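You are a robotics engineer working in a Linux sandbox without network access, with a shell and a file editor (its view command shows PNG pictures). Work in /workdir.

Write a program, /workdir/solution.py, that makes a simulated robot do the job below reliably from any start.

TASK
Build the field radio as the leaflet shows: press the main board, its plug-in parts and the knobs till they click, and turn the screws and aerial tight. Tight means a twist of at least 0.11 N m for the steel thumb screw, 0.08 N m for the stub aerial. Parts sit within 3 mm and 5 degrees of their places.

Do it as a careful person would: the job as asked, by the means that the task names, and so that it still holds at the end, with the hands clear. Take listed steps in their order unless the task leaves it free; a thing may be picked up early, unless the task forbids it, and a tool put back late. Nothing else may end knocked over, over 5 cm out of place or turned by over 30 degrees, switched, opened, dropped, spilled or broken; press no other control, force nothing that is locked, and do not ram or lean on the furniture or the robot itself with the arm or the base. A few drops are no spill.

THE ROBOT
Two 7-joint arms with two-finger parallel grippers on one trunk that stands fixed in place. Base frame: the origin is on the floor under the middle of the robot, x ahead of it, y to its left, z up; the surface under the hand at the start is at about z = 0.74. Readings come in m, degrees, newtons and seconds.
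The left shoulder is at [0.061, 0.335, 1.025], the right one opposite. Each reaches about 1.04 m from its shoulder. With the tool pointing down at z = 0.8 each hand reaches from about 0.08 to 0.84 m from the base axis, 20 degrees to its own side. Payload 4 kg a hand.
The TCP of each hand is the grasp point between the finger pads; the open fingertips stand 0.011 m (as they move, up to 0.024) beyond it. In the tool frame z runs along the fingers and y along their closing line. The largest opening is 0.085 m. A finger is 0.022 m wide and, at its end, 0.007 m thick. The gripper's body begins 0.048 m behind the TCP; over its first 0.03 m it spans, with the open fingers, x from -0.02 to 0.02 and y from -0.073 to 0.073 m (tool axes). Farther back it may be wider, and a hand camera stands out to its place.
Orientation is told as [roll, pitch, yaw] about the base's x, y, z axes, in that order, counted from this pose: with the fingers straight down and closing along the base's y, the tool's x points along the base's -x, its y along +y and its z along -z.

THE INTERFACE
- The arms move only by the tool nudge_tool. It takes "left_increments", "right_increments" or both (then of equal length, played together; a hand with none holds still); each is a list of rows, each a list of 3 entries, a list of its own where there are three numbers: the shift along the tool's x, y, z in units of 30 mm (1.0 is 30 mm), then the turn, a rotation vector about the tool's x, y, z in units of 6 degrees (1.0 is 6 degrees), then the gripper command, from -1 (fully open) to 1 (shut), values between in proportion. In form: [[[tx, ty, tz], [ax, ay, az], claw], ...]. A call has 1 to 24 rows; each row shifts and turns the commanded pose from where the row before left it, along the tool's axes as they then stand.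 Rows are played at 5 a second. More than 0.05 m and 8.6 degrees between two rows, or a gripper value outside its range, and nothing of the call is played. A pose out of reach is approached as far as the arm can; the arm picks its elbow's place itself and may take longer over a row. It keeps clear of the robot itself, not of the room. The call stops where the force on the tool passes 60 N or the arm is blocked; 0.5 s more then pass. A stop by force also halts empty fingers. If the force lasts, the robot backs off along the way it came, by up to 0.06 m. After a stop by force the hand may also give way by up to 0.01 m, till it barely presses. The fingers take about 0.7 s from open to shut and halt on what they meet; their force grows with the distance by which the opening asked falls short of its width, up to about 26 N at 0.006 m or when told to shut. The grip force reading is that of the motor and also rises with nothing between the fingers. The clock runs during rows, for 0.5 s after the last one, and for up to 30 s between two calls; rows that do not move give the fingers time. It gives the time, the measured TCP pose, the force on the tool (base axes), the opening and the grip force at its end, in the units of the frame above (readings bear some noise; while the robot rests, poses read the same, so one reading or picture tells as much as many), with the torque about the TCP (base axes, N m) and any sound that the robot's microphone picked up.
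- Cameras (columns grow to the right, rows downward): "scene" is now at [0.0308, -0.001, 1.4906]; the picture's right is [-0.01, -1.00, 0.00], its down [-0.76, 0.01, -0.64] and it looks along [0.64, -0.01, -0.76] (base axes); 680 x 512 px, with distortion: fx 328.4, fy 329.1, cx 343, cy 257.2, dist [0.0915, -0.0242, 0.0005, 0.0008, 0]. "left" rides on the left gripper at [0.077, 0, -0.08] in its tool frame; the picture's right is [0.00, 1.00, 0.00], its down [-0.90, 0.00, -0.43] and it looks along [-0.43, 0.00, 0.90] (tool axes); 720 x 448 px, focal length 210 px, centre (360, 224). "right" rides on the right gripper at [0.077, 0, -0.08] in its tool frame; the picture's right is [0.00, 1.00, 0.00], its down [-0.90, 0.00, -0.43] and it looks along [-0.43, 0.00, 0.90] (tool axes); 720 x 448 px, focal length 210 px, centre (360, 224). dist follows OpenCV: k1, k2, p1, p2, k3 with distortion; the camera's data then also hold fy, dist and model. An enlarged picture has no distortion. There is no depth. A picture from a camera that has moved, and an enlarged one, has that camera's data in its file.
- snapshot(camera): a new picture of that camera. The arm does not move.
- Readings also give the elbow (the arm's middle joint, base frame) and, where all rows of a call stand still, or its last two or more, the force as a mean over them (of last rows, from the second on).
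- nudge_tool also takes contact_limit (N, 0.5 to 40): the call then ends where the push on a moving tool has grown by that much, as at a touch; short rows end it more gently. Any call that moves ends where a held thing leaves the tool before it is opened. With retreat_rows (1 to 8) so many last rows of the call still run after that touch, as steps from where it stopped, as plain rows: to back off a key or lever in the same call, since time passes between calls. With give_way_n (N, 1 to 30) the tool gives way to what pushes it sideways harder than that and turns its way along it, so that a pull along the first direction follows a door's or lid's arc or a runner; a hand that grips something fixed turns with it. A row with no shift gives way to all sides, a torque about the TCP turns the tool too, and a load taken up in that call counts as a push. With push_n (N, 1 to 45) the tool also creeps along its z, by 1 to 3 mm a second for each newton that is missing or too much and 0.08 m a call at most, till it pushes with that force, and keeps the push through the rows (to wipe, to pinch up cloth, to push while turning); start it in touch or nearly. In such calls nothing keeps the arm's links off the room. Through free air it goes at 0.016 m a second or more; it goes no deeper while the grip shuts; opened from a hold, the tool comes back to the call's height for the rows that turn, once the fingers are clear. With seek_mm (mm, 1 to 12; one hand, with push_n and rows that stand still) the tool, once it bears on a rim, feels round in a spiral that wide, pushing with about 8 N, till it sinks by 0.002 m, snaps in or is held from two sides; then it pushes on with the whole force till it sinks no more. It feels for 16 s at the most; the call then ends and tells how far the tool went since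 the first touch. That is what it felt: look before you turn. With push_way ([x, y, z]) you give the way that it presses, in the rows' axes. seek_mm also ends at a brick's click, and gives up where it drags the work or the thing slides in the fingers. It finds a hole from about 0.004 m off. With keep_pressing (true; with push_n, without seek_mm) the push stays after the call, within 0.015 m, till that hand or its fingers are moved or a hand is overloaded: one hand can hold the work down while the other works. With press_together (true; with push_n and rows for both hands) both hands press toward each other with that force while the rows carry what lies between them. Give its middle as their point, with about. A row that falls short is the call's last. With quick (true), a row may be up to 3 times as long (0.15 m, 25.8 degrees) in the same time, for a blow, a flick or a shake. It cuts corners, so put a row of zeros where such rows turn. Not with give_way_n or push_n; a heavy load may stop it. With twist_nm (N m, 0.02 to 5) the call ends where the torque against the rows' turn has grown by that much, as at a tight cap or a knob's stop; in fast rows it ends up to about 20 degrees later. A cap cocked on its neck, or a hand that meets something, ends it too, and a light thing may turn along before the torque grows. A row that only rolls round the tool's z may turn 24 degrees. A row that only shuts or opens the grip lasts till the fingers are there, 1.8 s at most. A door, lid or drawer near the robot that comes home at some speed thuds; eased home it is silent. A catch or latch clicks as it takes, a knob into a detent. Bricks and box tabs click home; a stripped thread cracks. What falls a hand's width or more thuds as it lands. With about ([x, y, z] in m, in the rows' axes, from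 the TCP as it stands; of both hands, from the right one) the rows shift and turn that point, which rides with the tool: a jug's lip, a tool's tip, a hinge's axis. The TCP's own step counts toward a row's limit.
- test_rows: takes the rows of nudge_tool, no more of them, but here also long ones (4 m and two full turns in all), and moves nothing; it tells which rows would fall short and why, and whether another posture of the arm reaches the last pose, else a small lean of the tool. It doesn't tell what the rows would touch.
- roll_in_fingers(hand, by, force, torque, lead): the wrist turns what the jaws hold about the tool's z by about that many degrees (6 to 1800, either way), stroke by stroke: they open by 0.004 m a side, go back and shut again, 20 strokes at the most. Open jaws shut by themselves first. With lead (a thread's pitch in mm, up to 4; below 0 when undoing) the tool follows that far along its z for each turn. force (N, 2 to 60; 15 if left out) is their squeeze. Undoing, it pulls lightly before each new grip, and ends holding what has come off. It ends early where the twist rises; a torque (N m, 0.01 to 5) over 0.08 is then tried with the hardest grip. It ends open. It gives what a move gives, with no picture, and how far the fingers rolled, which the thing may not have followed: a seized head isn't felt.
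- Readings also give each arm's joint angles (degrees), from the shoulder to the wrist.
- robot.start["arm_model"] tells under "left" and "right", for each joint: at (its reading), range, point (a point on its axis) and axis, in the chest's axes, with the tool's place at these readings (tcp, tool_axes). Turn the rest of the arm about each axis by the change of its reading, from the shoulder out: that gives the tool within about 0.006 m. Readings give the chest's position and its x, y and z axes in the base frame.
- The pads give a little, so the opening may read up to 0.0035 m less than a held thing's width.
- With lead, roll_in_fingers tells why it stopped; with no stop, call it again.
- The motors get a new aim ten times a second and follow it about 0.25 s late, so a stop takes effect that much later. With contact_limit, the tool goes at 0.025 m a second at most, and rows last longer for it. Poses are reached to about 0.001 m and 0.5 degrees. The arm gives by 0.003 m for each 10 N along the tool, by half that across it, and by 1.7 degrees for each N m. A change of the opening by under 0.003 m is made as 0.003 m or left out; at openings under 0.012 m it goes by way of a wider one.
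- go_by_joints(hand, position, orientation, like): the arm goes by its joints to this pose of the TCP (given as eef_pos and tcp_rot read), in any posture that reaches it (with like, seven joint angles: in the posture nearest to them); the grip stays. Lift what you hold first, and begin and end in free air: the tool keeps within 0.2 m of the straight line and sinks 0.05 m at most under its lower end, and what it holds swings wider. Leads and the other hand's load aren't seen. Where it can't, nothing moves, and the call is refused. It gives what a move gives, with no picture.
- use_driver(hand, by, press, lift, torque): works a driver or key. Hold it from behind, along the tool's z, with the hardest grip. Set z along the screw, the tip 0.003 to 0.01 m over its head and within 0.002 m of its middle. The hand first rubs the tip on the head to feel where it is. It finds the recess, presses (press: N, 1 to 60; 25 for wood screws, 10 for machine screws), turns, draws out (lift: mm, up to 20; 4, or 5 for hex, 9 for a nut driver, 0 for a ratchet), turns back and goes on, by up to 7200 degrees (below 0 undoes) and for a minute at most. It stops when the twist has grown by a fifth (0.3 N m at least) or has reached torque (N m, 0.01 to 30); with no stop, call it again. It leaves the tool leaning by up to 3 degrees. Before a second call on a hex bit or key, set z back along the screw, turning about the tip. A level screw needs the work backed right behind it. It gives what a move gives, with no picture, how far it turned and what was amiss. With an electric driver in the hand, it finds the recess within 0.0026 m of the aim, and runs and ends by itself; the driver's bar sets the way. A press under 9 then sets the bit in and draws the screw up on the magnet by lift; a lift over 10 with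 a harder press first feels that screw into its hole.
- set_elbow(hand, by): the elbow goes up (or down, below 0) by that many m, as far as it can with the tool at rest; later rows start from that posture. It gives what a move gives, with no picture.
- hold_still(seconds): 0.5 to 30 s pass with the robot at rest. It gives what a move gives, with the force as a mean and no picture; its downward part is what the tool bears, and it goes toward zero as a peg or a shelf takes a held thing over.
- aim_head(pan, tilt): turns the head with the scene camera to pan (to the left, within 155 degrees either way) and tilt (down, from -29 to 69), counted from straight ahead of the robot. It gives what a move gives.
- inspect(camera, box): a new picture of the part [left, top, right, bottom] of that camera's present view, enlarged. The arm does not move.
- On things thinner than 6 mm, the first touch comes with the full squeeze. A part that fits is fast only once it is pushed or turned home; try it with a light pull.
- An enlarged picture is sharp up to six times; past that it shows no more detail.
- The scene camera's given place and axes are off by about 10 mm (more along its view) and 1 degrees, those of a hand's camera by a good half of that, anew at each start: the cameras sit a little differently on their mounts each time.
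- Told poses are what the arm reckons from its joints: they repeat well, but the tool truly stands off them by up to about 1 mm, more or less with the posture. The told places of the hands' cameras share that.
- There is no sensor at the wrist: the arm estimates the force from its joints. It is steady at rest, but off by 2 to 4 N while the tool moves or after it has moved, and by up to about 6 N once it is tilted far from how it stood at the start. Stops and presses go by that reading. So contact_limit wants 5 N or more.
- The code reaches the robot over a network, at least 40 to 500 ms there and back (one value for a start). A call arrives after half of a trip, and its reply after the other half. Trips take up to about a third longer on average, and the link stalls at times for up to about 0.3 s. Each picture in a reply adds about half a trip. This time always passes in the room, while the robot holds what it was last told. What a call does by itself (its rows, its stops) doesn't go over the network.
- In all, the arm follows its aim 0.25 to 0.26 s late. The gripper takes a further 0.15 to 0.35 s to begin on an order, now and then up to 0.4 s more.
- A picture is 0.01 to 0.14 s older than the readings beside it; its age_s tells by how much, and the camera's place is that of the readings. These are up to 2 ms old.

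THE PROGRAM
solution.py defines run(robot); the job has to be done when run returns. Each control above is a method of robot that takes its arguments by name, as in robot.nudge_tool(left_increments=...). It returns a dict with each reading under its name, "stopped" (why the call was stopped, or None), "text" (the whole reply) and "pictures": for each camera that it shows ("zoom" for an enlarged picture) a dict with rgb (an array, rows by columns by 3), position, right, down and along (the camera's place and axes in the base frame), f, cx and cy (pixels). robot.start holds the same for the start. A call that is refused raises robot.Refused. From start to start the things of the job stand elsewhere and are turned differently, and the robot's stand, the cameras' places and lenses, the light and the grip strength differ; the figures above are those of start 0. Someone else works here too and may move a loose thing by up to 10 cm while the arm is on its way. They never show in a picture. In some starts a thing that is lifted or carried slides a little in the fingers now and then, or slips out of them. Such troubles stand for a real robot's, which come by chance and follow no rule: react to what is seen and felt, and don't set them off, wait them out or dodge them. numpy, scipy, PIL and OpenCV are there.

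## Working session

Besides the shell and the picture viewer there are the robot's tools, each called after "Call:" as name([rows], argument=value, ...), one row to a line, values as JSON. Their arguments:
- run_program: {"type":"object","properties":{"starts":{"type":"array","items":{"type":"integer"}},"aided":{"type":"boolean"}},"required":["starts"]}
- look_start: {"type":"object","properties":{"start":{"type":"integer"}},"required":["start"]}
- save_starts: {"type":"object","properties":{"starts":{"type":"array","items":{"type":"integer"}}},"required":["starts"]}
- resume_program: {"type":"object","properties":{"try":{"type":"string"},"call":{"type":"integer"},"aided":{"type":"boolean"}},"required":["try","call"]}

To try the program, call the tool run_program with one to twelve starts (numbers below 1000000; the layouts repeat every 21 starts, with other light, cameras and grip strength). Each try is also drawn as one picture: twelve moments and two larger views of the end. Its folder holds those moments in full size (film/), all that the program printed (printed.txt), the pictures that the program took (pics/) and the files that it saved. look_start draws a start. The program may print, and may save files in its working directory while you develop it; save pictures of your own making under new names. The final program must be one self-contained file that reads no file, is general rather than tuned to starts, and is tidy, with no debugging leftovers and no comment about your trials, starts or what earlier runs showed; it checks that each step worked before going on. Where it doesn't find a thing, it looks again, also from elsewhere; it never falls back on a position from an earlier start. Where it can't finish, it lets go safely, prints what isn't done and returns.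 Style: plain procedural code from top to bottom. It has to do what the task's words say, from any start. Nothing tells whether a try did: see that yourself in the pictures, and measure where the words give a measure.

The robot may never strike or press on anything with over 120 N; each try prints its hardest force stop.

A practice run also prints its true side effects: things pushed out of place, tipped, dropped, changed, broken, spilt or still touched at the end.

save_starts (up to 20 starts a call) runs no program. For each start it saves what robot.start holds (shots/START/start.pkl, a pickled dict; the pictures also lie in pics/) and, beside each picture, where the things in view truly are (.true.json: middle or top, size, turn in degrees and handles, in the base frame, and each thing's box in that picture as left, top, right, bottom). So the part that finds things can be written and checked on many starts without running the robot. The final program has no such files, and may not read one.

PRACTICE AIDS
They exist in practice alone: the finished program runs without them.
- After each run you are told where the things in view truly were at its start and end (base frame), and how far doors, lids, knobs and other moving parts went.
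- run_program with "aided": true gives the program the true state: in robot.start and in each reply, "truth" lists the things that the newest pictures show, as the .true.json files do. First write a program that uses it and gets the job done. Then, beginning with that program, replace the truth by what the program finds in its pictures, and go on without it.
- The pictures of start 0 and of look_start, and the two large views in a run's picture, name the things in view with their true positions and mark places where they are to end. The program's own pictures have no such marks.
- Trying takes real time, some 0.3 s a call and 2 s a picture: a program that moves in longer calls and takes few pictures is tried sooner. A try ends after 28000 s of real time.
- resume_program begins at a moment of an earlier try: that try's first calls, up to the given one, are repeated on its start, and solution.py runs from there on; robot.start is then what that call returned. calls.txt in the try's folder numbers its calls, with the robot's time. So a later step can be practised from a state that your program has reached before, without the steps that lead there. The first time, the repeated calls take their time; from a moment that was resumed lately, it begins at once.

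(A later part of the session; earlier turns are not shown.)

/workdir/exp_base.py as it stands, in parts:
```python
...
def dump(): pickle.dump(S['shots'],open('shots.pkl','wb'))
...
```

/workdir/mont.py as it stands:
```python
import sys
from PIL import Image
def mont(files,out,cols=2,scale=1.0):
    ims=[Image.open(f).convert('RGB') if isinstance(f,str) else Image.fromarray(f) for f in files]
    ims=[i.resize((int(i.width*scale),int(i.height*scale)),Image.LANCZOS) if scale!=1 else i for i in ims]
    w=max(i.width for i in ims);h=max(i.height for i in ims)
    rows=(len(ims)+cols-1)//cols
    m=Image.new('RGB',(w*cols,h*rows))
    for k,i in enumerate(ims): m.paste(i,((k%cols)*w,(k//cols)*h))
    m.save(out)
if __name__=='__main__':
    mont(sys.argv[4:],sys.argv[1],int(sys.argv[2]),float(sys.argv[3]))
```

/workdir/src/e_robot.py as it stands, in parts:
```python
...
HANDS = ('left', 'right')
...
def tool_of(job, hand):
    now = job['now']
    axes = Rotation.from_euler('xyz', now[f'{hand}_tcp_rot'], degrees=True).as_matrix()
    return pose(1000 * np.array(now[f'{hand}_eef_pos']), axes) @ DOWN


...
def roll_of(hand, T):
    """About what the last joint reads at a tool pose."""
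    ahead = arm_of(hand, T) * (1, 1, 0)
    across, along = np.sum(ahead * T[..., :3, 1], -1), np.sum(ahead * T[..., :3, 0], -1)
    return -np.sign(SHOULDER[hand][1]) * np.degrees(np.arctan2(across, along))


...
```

```bash
cd /workdir; export OMP_NUM_THREADS=1 OPENBLAS_NUM_THREADS=1; cat > t34.py <<'EOF'
from dev import *
import sys
def readings(run):
    out=[]
    for blk in re.split(r'\n(?=\d+ \w+ \{)',open(f'runs/{run}/texts.txt').read()):
        if 'left_eef_pos' not in blk: continue
        d={k:eval(v) for k,v in re.findall(r'^(\w[\w ]+): (\[[^\n]*\]|[-\d.]+)$',blk,re.M)}
        d['n']=int(blk.split()[0]);out.append(d)
    return out
if __name__=='__main__':
  rows=[]
  for run in sorted(os.path.basename(r) for r in glob.glob('runs/01[23]_*')):
    last={}
    for d in readings(run):
        for h in HANDS:
            T=tool_of({'now':d},h);q=np.array(d[f'{h}_joint angles'])
            if h in last and np.abs(q-last[h]).max()<8: continue
            last[h]=q;rows.append((run,d['n'],h,T,q,np.array(d[f'{h}_elbow'])*1000))
  pickle.dump(rows,open('joints.pkl','wb'))
  Q=np.array([r[4] for r in rows]);print(len(Q),'\n',np.percentile(np.abs(Q),[5,50,90,99,100],axis=0))
  e=np.array([r[4][6]-roll_of(r[2],r[3]) for r in rows]);print(np.percentile(np.abs(e),[50,90,99,100]))
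  for r,x in zip(rows,e):
    if abs(x)>30 or abs(r[4][4])>100: print(r[0],r[1],r[2][0],r[3][:3,3].round(),'z',r[3][:3,2].round(1),r[4].round(),'roll',round(float(roll_of(r[2],r[3]))),'elbow',r[5].round())
EOF
python t34.py | sed 's/  */ /g; s/\. / /g; s/\.\]/]/g' | cut -c1-170 | head -60; grep -h "test_rows" runs/01[23]*/log.txt | grep -o "joint [0-9, ]*at its end\|too far\|out of reach\|too near[a-z ]*" | sort | uniq -c
```

```text
414 
 [[ 3.6 4.37 1.8 22.96 0.8 16.04 6.2 ]
 [ 25.55 55.2 21 64.45 21.45 72.45 54.4 ]
 [ 56.71 71.45 66.9 103.37 103.7 88 126.75]
 [ 81.39 85.89 104.36 134.77 156.64 97.71 164.16]
 [ 95.1 98.4 112.6 135.5 165.9 108.2 175.8 ]]
[ 11 114.5 191.19 198.43]
012_start13 12 l [544 121 910] z [ 0.5 -0 -0.8] [ 28 25 -7 114 57 24 -83] roll -37 elbow [ 218 254 1408]
012_start13 17 l [494 478 929] z [ 0.6 0 -0.8] [-73 24 -56 127 42 8 -14] roll 35 elbow [ 100 492 1411]
012_start13 46 r [542 17 906] z [ 0.5 -0 -0.9] [ 44 34 -5 97 47 36 -84] roll -52 elbow [ 233 -171 1374]
012_start13 51 r [492 -62 925] z [ 0.6 0 -0.8] [ 48 22 2 116 58 28 -95] roll -52 elbow [ 171 -214 1414]
012_start13 56 r [ 493 -332 927] z [ 0.6 0 -0.8] [ 20 10 24 136 87 -6 -86] roll 1 elbow [ 137 -308 1438]
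012_start13 241 r [472 -39 824] z [ 0.8 0 -0.6] [ 90 51 44 129 -40 -19 -24] roll -69 elbow [ 70 -1 1287]
012_start4 12 l [541 117 893] z [ 0.5 -0 -0.9] [ 44 26 15 116 41 15 -70] roll -37 elbow [ 200 202 1401]
012_start4 17 l [489 475 928] z [ 0.6 0 -0.8] [-74 24 -56 128 42 8 -14] roll 35 elbow [ 98 491 1412]
012_start4 46 r [543 20 906] z [ 0.5 -0 -0.8] [ 34 36 -22 96 59 43 -92] roll -52 elbow [ 269 -198 1365]
012_start4 51 r [492 -64 928] z [ 0.6 0 -0.8] [ 32 23 -18 116 66 35 -102] roll -52 elbow [ 202 -247 1412]
012_start4 56 r [ 492 -334 927] z [ 0.6 0 -0.8] [ 0 10 2 135 88 -1 -88] roll 2 elbow [ 135 -335 1439]
012_start4 61 r [ 666 -334 946] z [ 0.1 -0 -1 ] [ 24 46 51 70 142 -72 -155] roll 0 elbow [ 341 -211 1315]
012_start4 66 r [664 -63 948] z [ 0.1 -0 -1 ] [ 51 65 86 54 112 -94 -176] roll -26 elbow [ 313 -40 1196]
012_start4 71 r [ 332 -522 1048] z [ 0 0 -1] [ 33 31 105 103 150 -86 -113] roll 26 elbow [ 252 -221 1383]
012_start4 109 r [ 735 -422 827] z [-0 0 -1] [ 1 69 39 33 143 -87 -15] roll 154 elbow [ 454 -332 1172]
012_start4 112 r [ 761 -347 828] z [-0 0 -1] [ 4 73 39 21 142 -93 -25] roll 148 elbow [ 464 -310 1142]
012_start4 122 r [610 -47 822] z [ 0.1 -0 -1 ] [ 41 54 27 68 157 -61 125] roll -70 elbow [ 321 -113 1273]
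012_start4 123 r [571 21 812] z [ 0.1 -0 -1 ] [ 46 54 22 69 163 -58 156] roll -35 elbow [ 298 -88 1273]
012_start4 133 r [567 20 960] z [ 0 -0 -1] [ 46 46 23 55 166 -80 154] roll -35 elbow [ 277 -116 1315]
012_start4 134 r [ 330 -520 1050] z [-0 0 -1] [ 38 18 95 103 162 -79 -130] roll 25 elbow [ 173 -256 1424]
012_start4 172 r [ 677 -154 829] z [ 0 -0 -1] [ 38 66 62 57 126 -82 -168] roll -14 elbow [ 371 -100 1189]
012_start4 175 r [677 -79 826] z [-0 -0 -1] [ 43 72 73 48 114 -89 -175] roll -20 elbow [ 364 -65 1146]
012_start4 179 r [697 -89 819] z [ 0 -0 -1] [ 37 70 57 44 128 -84 -35] roll 125 elbow [ 382 -98 1165]
012_start4 180 r [716 -99 815] z [ 0 -0 -1] [ 30 69 39 37 144 -81 102] roll -90 elbow [ 405 -140 1174]
012_start4 181 r [ 726 -104 808] z [ 0 -0 -1] [ 27 70 30 34 152 -80 171] roll -18 elbow [ 416 -158 1169]
012_start4 188 r [664 -54 841] z [ 0 -0 -1] [ 40 64 48 48 138 -81 67] roll -132 elbow [ 355 -88 1203]
012_start4 189 r [601 -5 816] z [-0 -0 -1] [ 55 68 64 60 124 -81 -38] roll 113 elbow [ 293 -16 1181]
012_start4 190 r [570 20 814] z [-0 -0 -1] [ 61 70 71 63 119 -84 -92] roll 56 elbow [ 261 12 1167]
012_start4 199 r [ 330 -521 1048] z [ 0 0 -1] [ 31 37 110 104 146 -91 -106] roll 26 elbow [ 287 -210 1359]
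012_start4 237 r [497 301 819] z [ 0.4 0.1 -0.9] [ 81 82 91 41 107 -76 -111] roll 45 elbow [ 135 81 1074]
012_start4 240 r [550 247 820] z [ 0.4 0.1 -0.9] [ 79 82 91 49 104 -74 -100] roll 50 elbow [ 154 77 1077]
012_start4 243 r [501 322 801] z [ 0.4 0.1 -0.9] [ 77 84 90 32 105 -77 -117] roll 45 elbow [ 166 76 1064]
012_start4 250 r [ 617 -323 807] z [ 0.4 0.1 -0.9] [ 41 70 84 108 85 -75 -113] roll 2 elbow [ 367 -75 1159]
012_start4 259 r [ 576 -272 831] z [ 0 -0 -1] [ 45 70 87 90 110 -87 -136] roll -6 elbow [ 348 -55 1160]
012_start4 262 r [ 576 -346 830] z [-0 0 -1] [ 37 70 86 90 111 -87 -128] roll 2 elbow [ 385 -102 1164]
012_start4 265 r [ 631 -321 805] z [ 0 -0 -1] [ 35 73 84 80 107 -86 -138] roll -2 elbow [ 397 -105 1139]
012_start4 281 r [ 576 -272 826] z [ 0 -0 -1] [ 45 70 86 90 110 -86 -136] roll -6 elbow [ 349 -56 1161]
012_start4 284 r [ 576 -346 827] z [-0 0 -1] [ 37 70 86 90 111 -86 -128] roll 2 elbow [ 385 -101 1164]
012_start4 287 r [ 626 -322 805] z [ 0 -0 -1] [ 36 73 83 81 108 -85 -136] roll -1 elbow [ 396 -104 1142]
012_start4 294 r [654 -91 828] z [ 0 0 -1] [ 46 70 74 60 114 -86 -81] roll 68 elbow [ 341 -48 1161]
012_start4 297 r [730 -67 827] z [ 0 0 -1] [ 31 77 71 23 111 -94 -100] roll 68 elbow [ 418 -127 1115]
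012_start4 303 r [710 -21 809] z [ 0 0.1 -1 ] [ 37 77 69 32 109 -90 -100] roll 64 elbow [ 395 -93 1117]
012_start4 318 r [ 328 -519 1051] z [-0 0 -1] [ 30 39 113 104 144 -93 -104] roll 25 elbow [ 299 -206 1349]
012_start5 17 l [484 519 929] z [ 0.6 0 -0.8] [-81 27 -58 124 29 10 6] roll 43 elbow [ 80 518 1401]
012_start5 46 r [542 69 902] z [ 0.5 -0 -0.8] [ 37 41 -24 88 60 49 -93] roll -56 elbow [ 282 -169 1344]
012_start5 51 r [484 -21 927] z [ 0.6 0 -0.8] [ 35 27 -23 110 66 42 -104] roll -57 elbow [ 219 -228 1401]
012_start5 56 r [ 484 -292 928] z [ 0.6 -0 -0.8] [ 4 10 -6 135 86 6 -92] roll -11 elbow [ 132 -331 1439]
012_start5 193 r [ 691 -296 824] z [ 0.3 -0.4 -0.8] [ 4 53 -24 81 64 57 66] roll 105 elbow [ 393 -312 1281]
012_start5 314 l [488 97 927] z [ 0.6 0 -0.8] [ 44 19 2 120 61 26 -96] roll -48 elbow [ 164 236 1421]
012_start5 324 l [540 476 822] z [ 0.1 -0.1 -1 ] [-47 48 -45 94 37 50 32] roll 63 elbow [ 269 562 1307]
012_start5 327 l [539 403 821] z [ 0.1 -0.1 -1 ] [-39 47 -45 98 37 48 22] roll 54 elbow [ 291 527 1316]
012_start5 330 l [554 427 807] z [ 0.1 -0.2 -1 ] [-47 51 -48 98 36 42 28] roll 60 elbow [ 273 572 1295]
012_start9 18 l [478 442 927] z [ 0.6 -0 -0.8] [-29 12 -4 133 104 -13 -83] roll 30 elbow [ 132 375 1437]
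      2 joint 5, 7 at its end
      1 joint 7 at its end
```

```bash
cd /workdir && wc -l src/*.py && cat src/a_geometry.py src/b_models.py
```

```text
  229 src/a_geometry.py
  136 src/b_models.py
   90 src/c_fit.py
  279 src/d_search.py
   78 src/d_world.py
  285 src/e_robot.py
  268 src/f_scene.py
  211 src/g_plan.py
  216 src/h_job.py
 1792 total
import functools
import itertools
import re

import cv2
import numpy as np
from scipy.optimize import least_squares
from scipy.spatial import ConvexHull
from scipy.spatial.transform import Rotation

cv2.setNumThreads(1)


# ---------------------------------------------------------------- poses (4 x 4, mm and degrees)

X, Y, Z = np.eye(3)
ROUND = 24


def unit(v):
    return np.asarray(v) / np.maximum(np.linalg.norm(v, axis=-1, keepdims=True), 1e-12)


def pose(position=(0, 0, 0), axes=np.eye(3)):
    """A pose, or a stack of them."""
    T = np.zeros(np.broadcast_shapes(np.shape(position)[:-1], np.shape(axes)[:-2]) + (4, 4))
    T[..., :3, :3] = axes
    T[..., :3, 3] = position
    T[..., 3, 3] = 1
    return T


def shift(x=0.0, y=0.0, z=0.0):
    return pose((x, y, z))


def turn(rotvec):
    return pose(axes=Rotation.from_rotvec(rotvec, degrees=True).as_matrix())


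def inverse(T):
    back = np.swapaxes(T[..., :3, :3], -1, -2)
    return pose(-(back @ T[..., :3, 3:])[..., 0], back)


def apply(T, points):
    points = np.asarray(points, float)
    return points @ np.swapaxes(T[..., :3, :3], -1, -2) + (T[..., None, :3, 3] if T.ndim > 2 and points.ndim > 1 else T[..., :3, 3])


def rotvec_of(T):
    return Rotation.from_matrix(T[..., :3, :3]).as_rotvec(degrees=True)


def angle_between(a, b):
    return np.degrees(np.arccos(np.clip(np.sum(unit(a) * unit(b), -1), -1, 1)))


def swing(a, b):
    """The shortest rotation that takes direction a to direction b."""
    axis = np.cross(a, b) + 1e-9 * np.cross(a, (0.8, 0.6, 0.1))
    return turn(unit(axis) * np.asarray(angle_between(a, b))[..., None])


def about(T, point):
    """T carried out about a point instead of the origin."""
    return pose(point) @ T @ pose(-np.asarray(point))


def step_of(six):
    return pose(six[:3]) @ turn(six[3:])


def gap(A, B):
    """Distance and angle between two poses."""
    return np.linalg.norm(A[..., :3, 3] - B[..., :3, 3], axis=-1), np.linalg.norm(rotvec_of(inverse(A) @ B), axis=-1)


def spin(degrees):
    return turn(np.multiply.outer(degrees, Z))


def wrapped(degrees):
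    return (degrees + 180) % 360 - 180


# ---------------------------------------------------------------- solids and models

def prism(outline, z0, z1):
    return np.array([(x, y, z) for z in (z0, z1) for x, y in outline])


def box(w, d, z0, z1, x=0.0, y=0.0):
    return prism([(x + i * w / 2, y + j * d / 2) for i in (-1, 1) for j in (-1, 1)], z0, z1)


def wedge(near, far, d, z0, z1, x=0.0):
    """A trapezoid prism, as the keyed plugs and sockets are."""
    return prism([(x + i * w / 2, y) for i in (-1, 1) for w, y in ((near, -d / 2), (far, d / 2))], z0, z1)


def lathe(profile, x=0.0, y=0.0, sides=32):
    """A turned shape from (diameter, height) pairs."""
    a = np.arange(sides) * 2 * np.pi / sides
    return np.vstack([np.c_[x + d / 2 * np.cos(a), y + d / 2 * np.sin(a), np.full(sides, z)] for d, z in profile])


def rod(d, z0, z1, x=0.0, y=0.0, sides=32):
    return lathe([(d, z0), (d, z1)], x, y, sides)


def rounded(w, d, z0, z1, r, x=0.0, y=0.0):
    corners = box(w - 2 * r, d - 2 * r, z0 + r, z1 - r, x, y)
    octant = unit(np.array([v for v in itertools.product(range(4), repeat=3) if sum(v) == 3], float))
    return np.vstack([c + r * octant * np.sign(c - corners.mean(0)) for c in corners])


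def solid(points, material, hollow=None, ribbed=False):
    """A convex solid, less an optional convex hollow."""
    return {'hull': ConvexHull(points), 'material': material, 'ribbed': ribbed,
            'hollow': None if hollow is None else ConvexHull(hollow)}


def planes_of(hull):
    return hull.equations[np.unique(hull.equations.round(4) + 0.0, axis=0, return_index=True)[1]]


def edge_samples(hull, spacing):
    """Points along a hull's edges, each with its tangent and the normals of its two faces."""
    segments = []
    for i, (corners, neighbours) in enumerate(zip(hull.simplices, hull.neighbors)):
        for k, j in enumerate(neighbours):
            if j > i and hull.equations[i, :3] @ hull.equations[j, :3] < 0.9999:
                segments.append([*hull.points[np.delete(corners, k)], hull.equations[i, :3], hull.equations[j, :3]])
    a, b, n1, n2 = np.array(segments).transpose(1, 0, 2)
    length = np.linalg.norm(b - a, axis=1)
    ends = np.cumsum(length)
    s = np.arange(spacing / 2, ends[-1], spacing)
    i = np.searchsorted(ends, s)
    return np.stack([b[i] + (a - b)[i] * ((ends[i] - s) / length[i])[:, None], unit(b - a)[i], n1[i], n2[i]], 1)


def face_samples(hull, spacing):
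    """Points spread evenly over a hull's faces, each with its normal."""
    a, b, c = hull.points[hull.simplices].transpose(1, 0, 2)
    ends = np.cumsum(np.linalg.norm(np.cross(b - a, c - a), axis=1) / 2)
    s = np.arange(spacing ** 2 / 2, ends[-1], spacing ** 2)
    i = np.searchsorted(ends, s)
    u, v = (np.arange(len(s))[:, None] * [0.754878, 0.569840] % 1).T
    u, v = np.where(u + v > 1, [1 - u, 1 - v], [u, v])
    return np.stack([a[i] + (b - a)[i] * u[:, None] + (c - a)[i] * v[:, None], hull.equations[i, :3]], 1)


def model(solids, spacing=1.0, fold=1, usual=(0,), dots=()):
    """Solids with what the cameras and the planner need of them.

    fold is how often the shape repeats about z; usual lists the tilts at which it likes to lie; dots are small marks on its top.
    """
    edges, faces, materials, ribbed, edge_owner, shapes = [], [], [], [], [], []
    for k, s in enumerate(solids):
        outer = planes_of(s['hull'])
        inner = None if s['hollow'] is None else planes_of(s['hollow'])
        shapes.append((outer, inner, s['hull'].points.mean(0), np.ptp(s['hull'].points, axis=0)))
        e, f = edge_samples(s['hull'], spacing), face_samples(s['hull'], 2 * spacing)
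        if inner is not None:
            e = np.vstack([e, edge_samples(s['hollow'], spacing) * np.array([1, 1, -1, -1])[:, None]])
            walls = face_samples(s['hollow'], 2 * spacing) * np.array([1, -1])[:, None]
            walls = walls[depth_in(outer, walls[:, 0]) > 0.05]
            f = np.vstack([f[depth_in(inner, f[:, 0]) < -0.05], walls])
        for other in solids[k + 1:]:
            if other['hollow'] is None:
                f = f[depth_in(planes_of(other['hull']), f[:, 0] + 0.03 * f[:, 1]) < 0]
        edges.append(e)
        faces.append(f)
        edge_owner += [k] * len(e)
        materials += [s['material']] * len(f)
        ribbed.extend(s['ribbed'] & (np.abs(f[:, 1, 2]) < 0.1) & (depth_in(outer, f[:, 0]) < 0.1))
    corners = np.vstack([s['hull'].points for s in solids])
    edges = np.vstack(edges)
    return {'solids': solids, 'shapes': shapes, 'spacing': spacing, 'edges': edges, 'edge_owner': np.array(edge_owner),
            'smooth': np.sum(edges[:, 2] * edges[:, 3], 1) > 0.75, 'faces': np.vstack(faces),
            'materials': np.array(materials), 'ribbed': np.array(ribbed), 'usual': np.array(usual),
            'dots': np.reshape(dots, (-1, 3)), 'corners': corners[ConvexHull(corners).vertices],
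            'middle': (corners.min(0) + corners.max(0)) / 2, 'size': np.ptp(corners, axis=0), 'fold': fold, 'aspects': {}}


def depth_in(planes, points):
    return -(points @ planes[:, :3].T + planes[:, 3]).max(1)


def crossing(planes, points, eye, grow):
    """From where to where the lines from the points to the eye run inside a convex shape."""
    a = points @ planes[:, :3].T + (planes[:, 3] - grow)
    b = planes[:, :3] @ eye + (planes[:, 3] - grow)
    t = a / (a - b + 1e-12)
    return np.where(a > b, t, 0).max(1).clip(0), np.where(a <= b, t, 1).min(1).clip(max=1)


def hidden_by(m, points, eye, grow=-0.08):
    """Which points the model hides from the eye; all in the model's frame."""
    hidden = np.zeros(len(points), bool)
    rays = unit(points - eye)
    for outer, inner, middle, size in m['shapes']:
        off = np.linalg.norm(np.cross(middle - eye, rays), axis=1)
        i = np.flatnonzero(~hidden & (off < 0.75 * np.linalg.norm(size) + grow))
        if len(i):
            t0, t1 = crossing(outer, points[i], eye, grow)
            blocked = t0 < t1
            if inner is not None:
                h0, h1 = crossing(inner, points[i], eye, -grow)
                blocked &= (h0 > t0) | (h1 < t1)
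            hidden[i] = blocked
    return hidden


def visible_edges(m, eye):
    point, _, n1, n2 = m['edges'].transpose(1, 0, 2)
    a, b = np.sum(n1 * (eye - point), 1) > 0, np.sum(n2 * (eye - point), 1) > 0
    seen = np.where(m['smooth'], a != b, a | b)
    seen[seen] = ~hidden_by(m, point[seen], eye)
    return seen


def visible_faces(m, eye):
    point, normal = m['faces'].transpose(1, 0, 2)
    facing = np.sum(normal * unit(eye - point), 1).clip(0)
    seen = np.flatnonzero(facing > 0)
    facing[seen[hidden_by(m, point[seen], eye)]] = 0
    return facing


# ---------------------------------------------------------------- the radio's parts (mm; x to the right, y to the back)

CORNERS = [(-100, 50), (100, 50), (-100, -50), (100, -50)]
SHAFTS = [(-58, -38), (-8, -38), (42, -38)]
BOARD_HOLES = [(-74, -23), (-74, 23), (74, -23), (74, 23)]
BOARD_AT = (-12, 10)
BAY_AT = (87, 0)
STUD_AT = (83, 10)
BAR_HOLES = (-90, -30, 30, 90)


def case_solids():
    solids = [solid(box(220, 120, 0, 36), 'olive', box(214, 114, 3, 36)),
              solid(box(31.4, 53.4, 3, 11, *BAY_AT), 'black', box(27.4, 49.4, 3, 11, *BAY_AT))]
    solids += [solid(rod(14, 3, 36, x, y), 'olive', rod(6.4, 20, 36, x, y)) for x, y in CORNERS]
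    for x, y in np.sign(CORNERS):
        solids += [solid(box(8, 30, 0, 13, 114.3 * x, 53.3 * y), 'wood'), solid(box(22, 8, 0, 13, 99 * x, 64.3 * y), 'wood')]
    for x, y in SHAFTS:
        solids += [solid(rod(15.2, 3, 21, x, y), 'metal'), solid(lathe([(6, 21), (6, 50), (4.4, 51)], x, y), 'metal')]
    for x, y in BOARD_HOLES:
        x, y = x + BOARD_AT[0], y + BOARD_AT[1]
        solids += [solid(rod(7.2, 3, 9, x, y), 'metal'), solid(lathe([(3.7, 9), (3.7, 14), (1.7, 15)], x, y), 'metal')]
    return solids


def board_solids():
    top = 1.6
    solids = [solid(box(160, 56, 0, top), 'green'),
              solid(box(34.4, 44.4, top, 5.5, -52, 0), 'metal', box(30.6, 40.6, top, 5.5, -52, 0)),
              solid(wedge(21, 13, 11.7, top, 9.6, -52), 'red', wedge(15.5, 10.5, 7.5, top, 9.6, -52)),
              solid(wedge(23.5, 16.5, 12.7, top, 9.6, -18), 'blue', wedge(18.3, 13.7, 8.5, top, 9.6, -18)),
              solid(box(11.7, 17.7, top, 9.6, 5), 'grey', box(7.5, 13.5, top, 9.6, 5)),
              solid(box(11.7, 11.7, top, 9.6, 25), 'black', box(7.5, 7.5, top, 9.6, 25)),
              solid(wedge(31, 22, 11.7, top, 9.6, 56), 'purple', wedge(25.5, 19.5, 7.5, top, 9.6, 56))]
    return solids + [solid(rod(4.5, top - 0.05, top, x, y), 'hole') for x, y in BOARD_HOLES]


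def lid_solids():
    top = 7
    solids = [solid(box(220, 120, 4, top), 'olive', box(34, 22, 4, top, 44, 10)),
              solid(rounded(85, 12.2, 25.5, 37, 2.5, -21, 10), 'black'),
              solid(rod(13, top, 10, *STUD_AT), 'brass'), solid(rod(6, 10, 17, *STUD_AT), 'metal')]
    solids += [solid(rod(9, top, 25, x, 10), 'olive') for x in (-56, 14)]
    solids += [solid(rod(7, top - 0.05, top, x, y), 'hole') for x, y in CORNERS]
    return solids + [solid(rod(9, top - 0.05, top, x, y), 'hole') for x, y in SHAFTS]


def holder(w, d):
    return model([solid(box(w + 10, d + 10, 0, 12), 'black', box(w + 2, d + 2, 0, 12))], fold=2)


MODELS = {
    'mat': model([solid(box(860, 340, -12, 0), 'mat')], 6),
    'bar': model([solid(box(200, 20, 0, 12), 'black')] + [solid(rod(7, 11.95, 12, x), 'hole') for x in BAR_HOLES], 1.5, 2),
    'tuner holder': holder(15, 7),
    'processor holder': holder(18, 8),
    'display holder': holder(25, 7),
    'crystal holder': holder(7, 13),
    'buzzer holder': holder(7, 7),
    'case': model(case_solids(), 2.5),
    'board': model(board_solids(), 1.5),
    'lid': model(lid_solids(), 2.5),
    'tuner': model([solid(wedge(15, 10, 7, 0, 7), 'black'), solid(box(21, 30, 7, 8.6), 'red'),
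                    solid(box(14.7, 18, 8.6, 15.6), 'metal')],
                   dots=[(1.2, 12.7, 8.6), (6.3, 12.7, 8.6), (-8.1, 12.6, 8.6), (8.1, 10.8, 8.6), (-8.1, 10.6, 8.6)]),
    'processor': model([solid(wedge(18, 13, 8, 0, 7), 'black'), solid(box(24, 40, 7, 8.6), 'blue'),
                        solid(box(16, 16, 8.6, 11, 0, 8), 'black'), solid(box(18, 9, 8.6, 16.6, 0, -12), 'black')]),
    'display': model([solid(wedge(25, 19, 7, 0, 7), 'black'), solid(box(38, 28, 7, 8.6), 'purple'),
                      solid(box(34, 22, 8.6, 17.6), 'black'), solid(box(29, 15, 17.6, 17.8), 'screen')],
                     dots=[(2, 11.8, 8.6), (16.4, -11.9, 8.6)]),
    'crystal': model([solid(box(7, 13, 0, 7), 'black'), solid(rounded(13, 21, 7, 16, 2), 'metal')], fold=2, usual=(70, 90)),
    'buzzer': model([solid(box(7, 7, 0, 7), 'black'), solid(lathe([(15, 7), (15, 17.4), (14, 18)]), 'black'),
                     solid(rod(2.8, 18, 18.1), 'brass')], fold=4, usual=(0, 90, 180), dots=[(0, 0, 18.1)]),
    'battery': model([solid(rounded(26, 48, 0, 18, 2.5), 'orange'), solid(rounded(26.1, 16.3 + 5, -0.05, 18.05, 2.5).clip((-99, -8.15, -99), (99, 8.15, 99)), 'black')], fold=2, usual=(0, 90)),
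    'shield': model([solid(box(30, 40, 0, 21), 'metal', box(28, 38, 0, 20))], fold=2,
                    dots=[(x, y, 21) for x in (-8, 0, 8) for y in (-12, -4, 4, 12)]),
    'screw': model([solid(lathe([(4, 0), (6, 1), (6, 9)]), 'steel'), solid(rod(11.6, 9, 15), 'steel'),
                    solid(rod(20, 15, 25), 'steel', ribbed=True)], fold=ROUND, usual=(0, 65, 90)),
    'knob': model([solid(lathe([(22.3, 0), (22.3, 15), (19, 17)]), 'black', rod(8, 0, 12), True), solid(rod(15.2, 17, 17.1), 'metal')], fold=ROUND, usual=(0, 90, 180)),
    'aerial': model([solid(rod(15, 0, 11.5), 'brass'), solid(lathe([(14, 11.5), (14, 45), (9, 92), (7, 95)]), 'black')], 1.5, ROUND),
}


# ---------------------------------------------------------------- the gripper (tool frame)

def fingertip(opening):
    """How far the fingertips stand beyond the TCP."""
    return np.sqrt(57.5 ** 2 - (opening / 2 - 5.5) ** 2) - 33.5


def slab(half_width, outline, side=1):
    """A plate of the finger linkage, from its (y, z) outline."""
    return np.array([(x, side * y, z) for x in (-half_width, half_width) for y, z in outline])


def pad_solids(opening):
    tip = fingertip(opening)
    outline = [(side * x, tip - z) for side in (-1, 1) for x, z in ((11, 37.5), (11, 5), (10.3, 2.5), (8.5, 0.7), (6, 0))]
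    return [solid(np.array([(x, side * (opening / 2 + y), z) for x, z in outline for y in layer]), material)
            for side in (-1, 1) for layer, material in (((0, 1.5), 'black'), ((1.5, 7), 'grey'))]


def finger_solids(opening):
    y, z = opening / 2, fingertip(opening)
    crank = np.radians(45.6 * (1 - opening / 85) - 7)
    cy, cz = 30.6 + 31.7 * np.cos(crank), -83.5 + 31.7 * np.sin(crank)
    back = [(y + 7, z - 5), (y + 11, z - 5), (y + 13.5, z - 10), (y + 14, z - 38), (y + 7, z - 38)]
    knuckle = [(y + 1, z - 46), (y + 3, z - 39), (y + 13, z - 38), (y + 15, z - 45), (20, -82), (6, -78)]
    link = [(y + 12, z - 34), (y + 28, z - 44), (y + 33, z - 51), (cy + 7, cz), (cy, cz - 7), (25, -90)]
    return [solid(slab(half, outline, side), 'black') for side in (-1, 1)
            for half, outline in ((7.5, back), (19.5, knuckle), (16, link))]


def body_solids():
    return [solid(box(60, 50, -80, -62), 'black'), solid(rod(78, -150, -72, sides=16), 'black'),
            solid(rod(94, -355, -145, sides=16), 'white'), solid(box(34, 30, -114, -78, 84), 'black'),
            solid(box(50, 14, -125, -95, 55), 'black'), solid(box(30, 36, -132, -90, -47), 'black'),
            solid(box(50, 94, -205, -140, 62), 'white')]


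@functools.cache
def gripper_points(opening):
    """Points on the fingers' ends (closely set) and on the rest of the hand, for collision checks."""
    def skin(solids, spacing):
        return np.vstack([s['hull'].points for s in solids] + [edge_samples(s['hull'], spacing)[:, 0] for s in solids]
                         + [face_samples(s['hull'], 1.5 * spacing)[:, 0] for s in solids])

    def thinned(points, cell):
        return points[np.unique(np.round(points / cell), axis=0, return_index=True)[1]]

    fingers = finger_solids(opening)
    near = thinned(skin(pad_solids(opening) + fingers[::3], 2.5), 1.5)
    far = thinned(skin(fingers[1::3] + fingers[2::3], 7), 6)
    return near[near[:, 2] > fingertip(opening) - 30], np.vstack([far, thinned(skin(body_solids(), 14), 10)])
```

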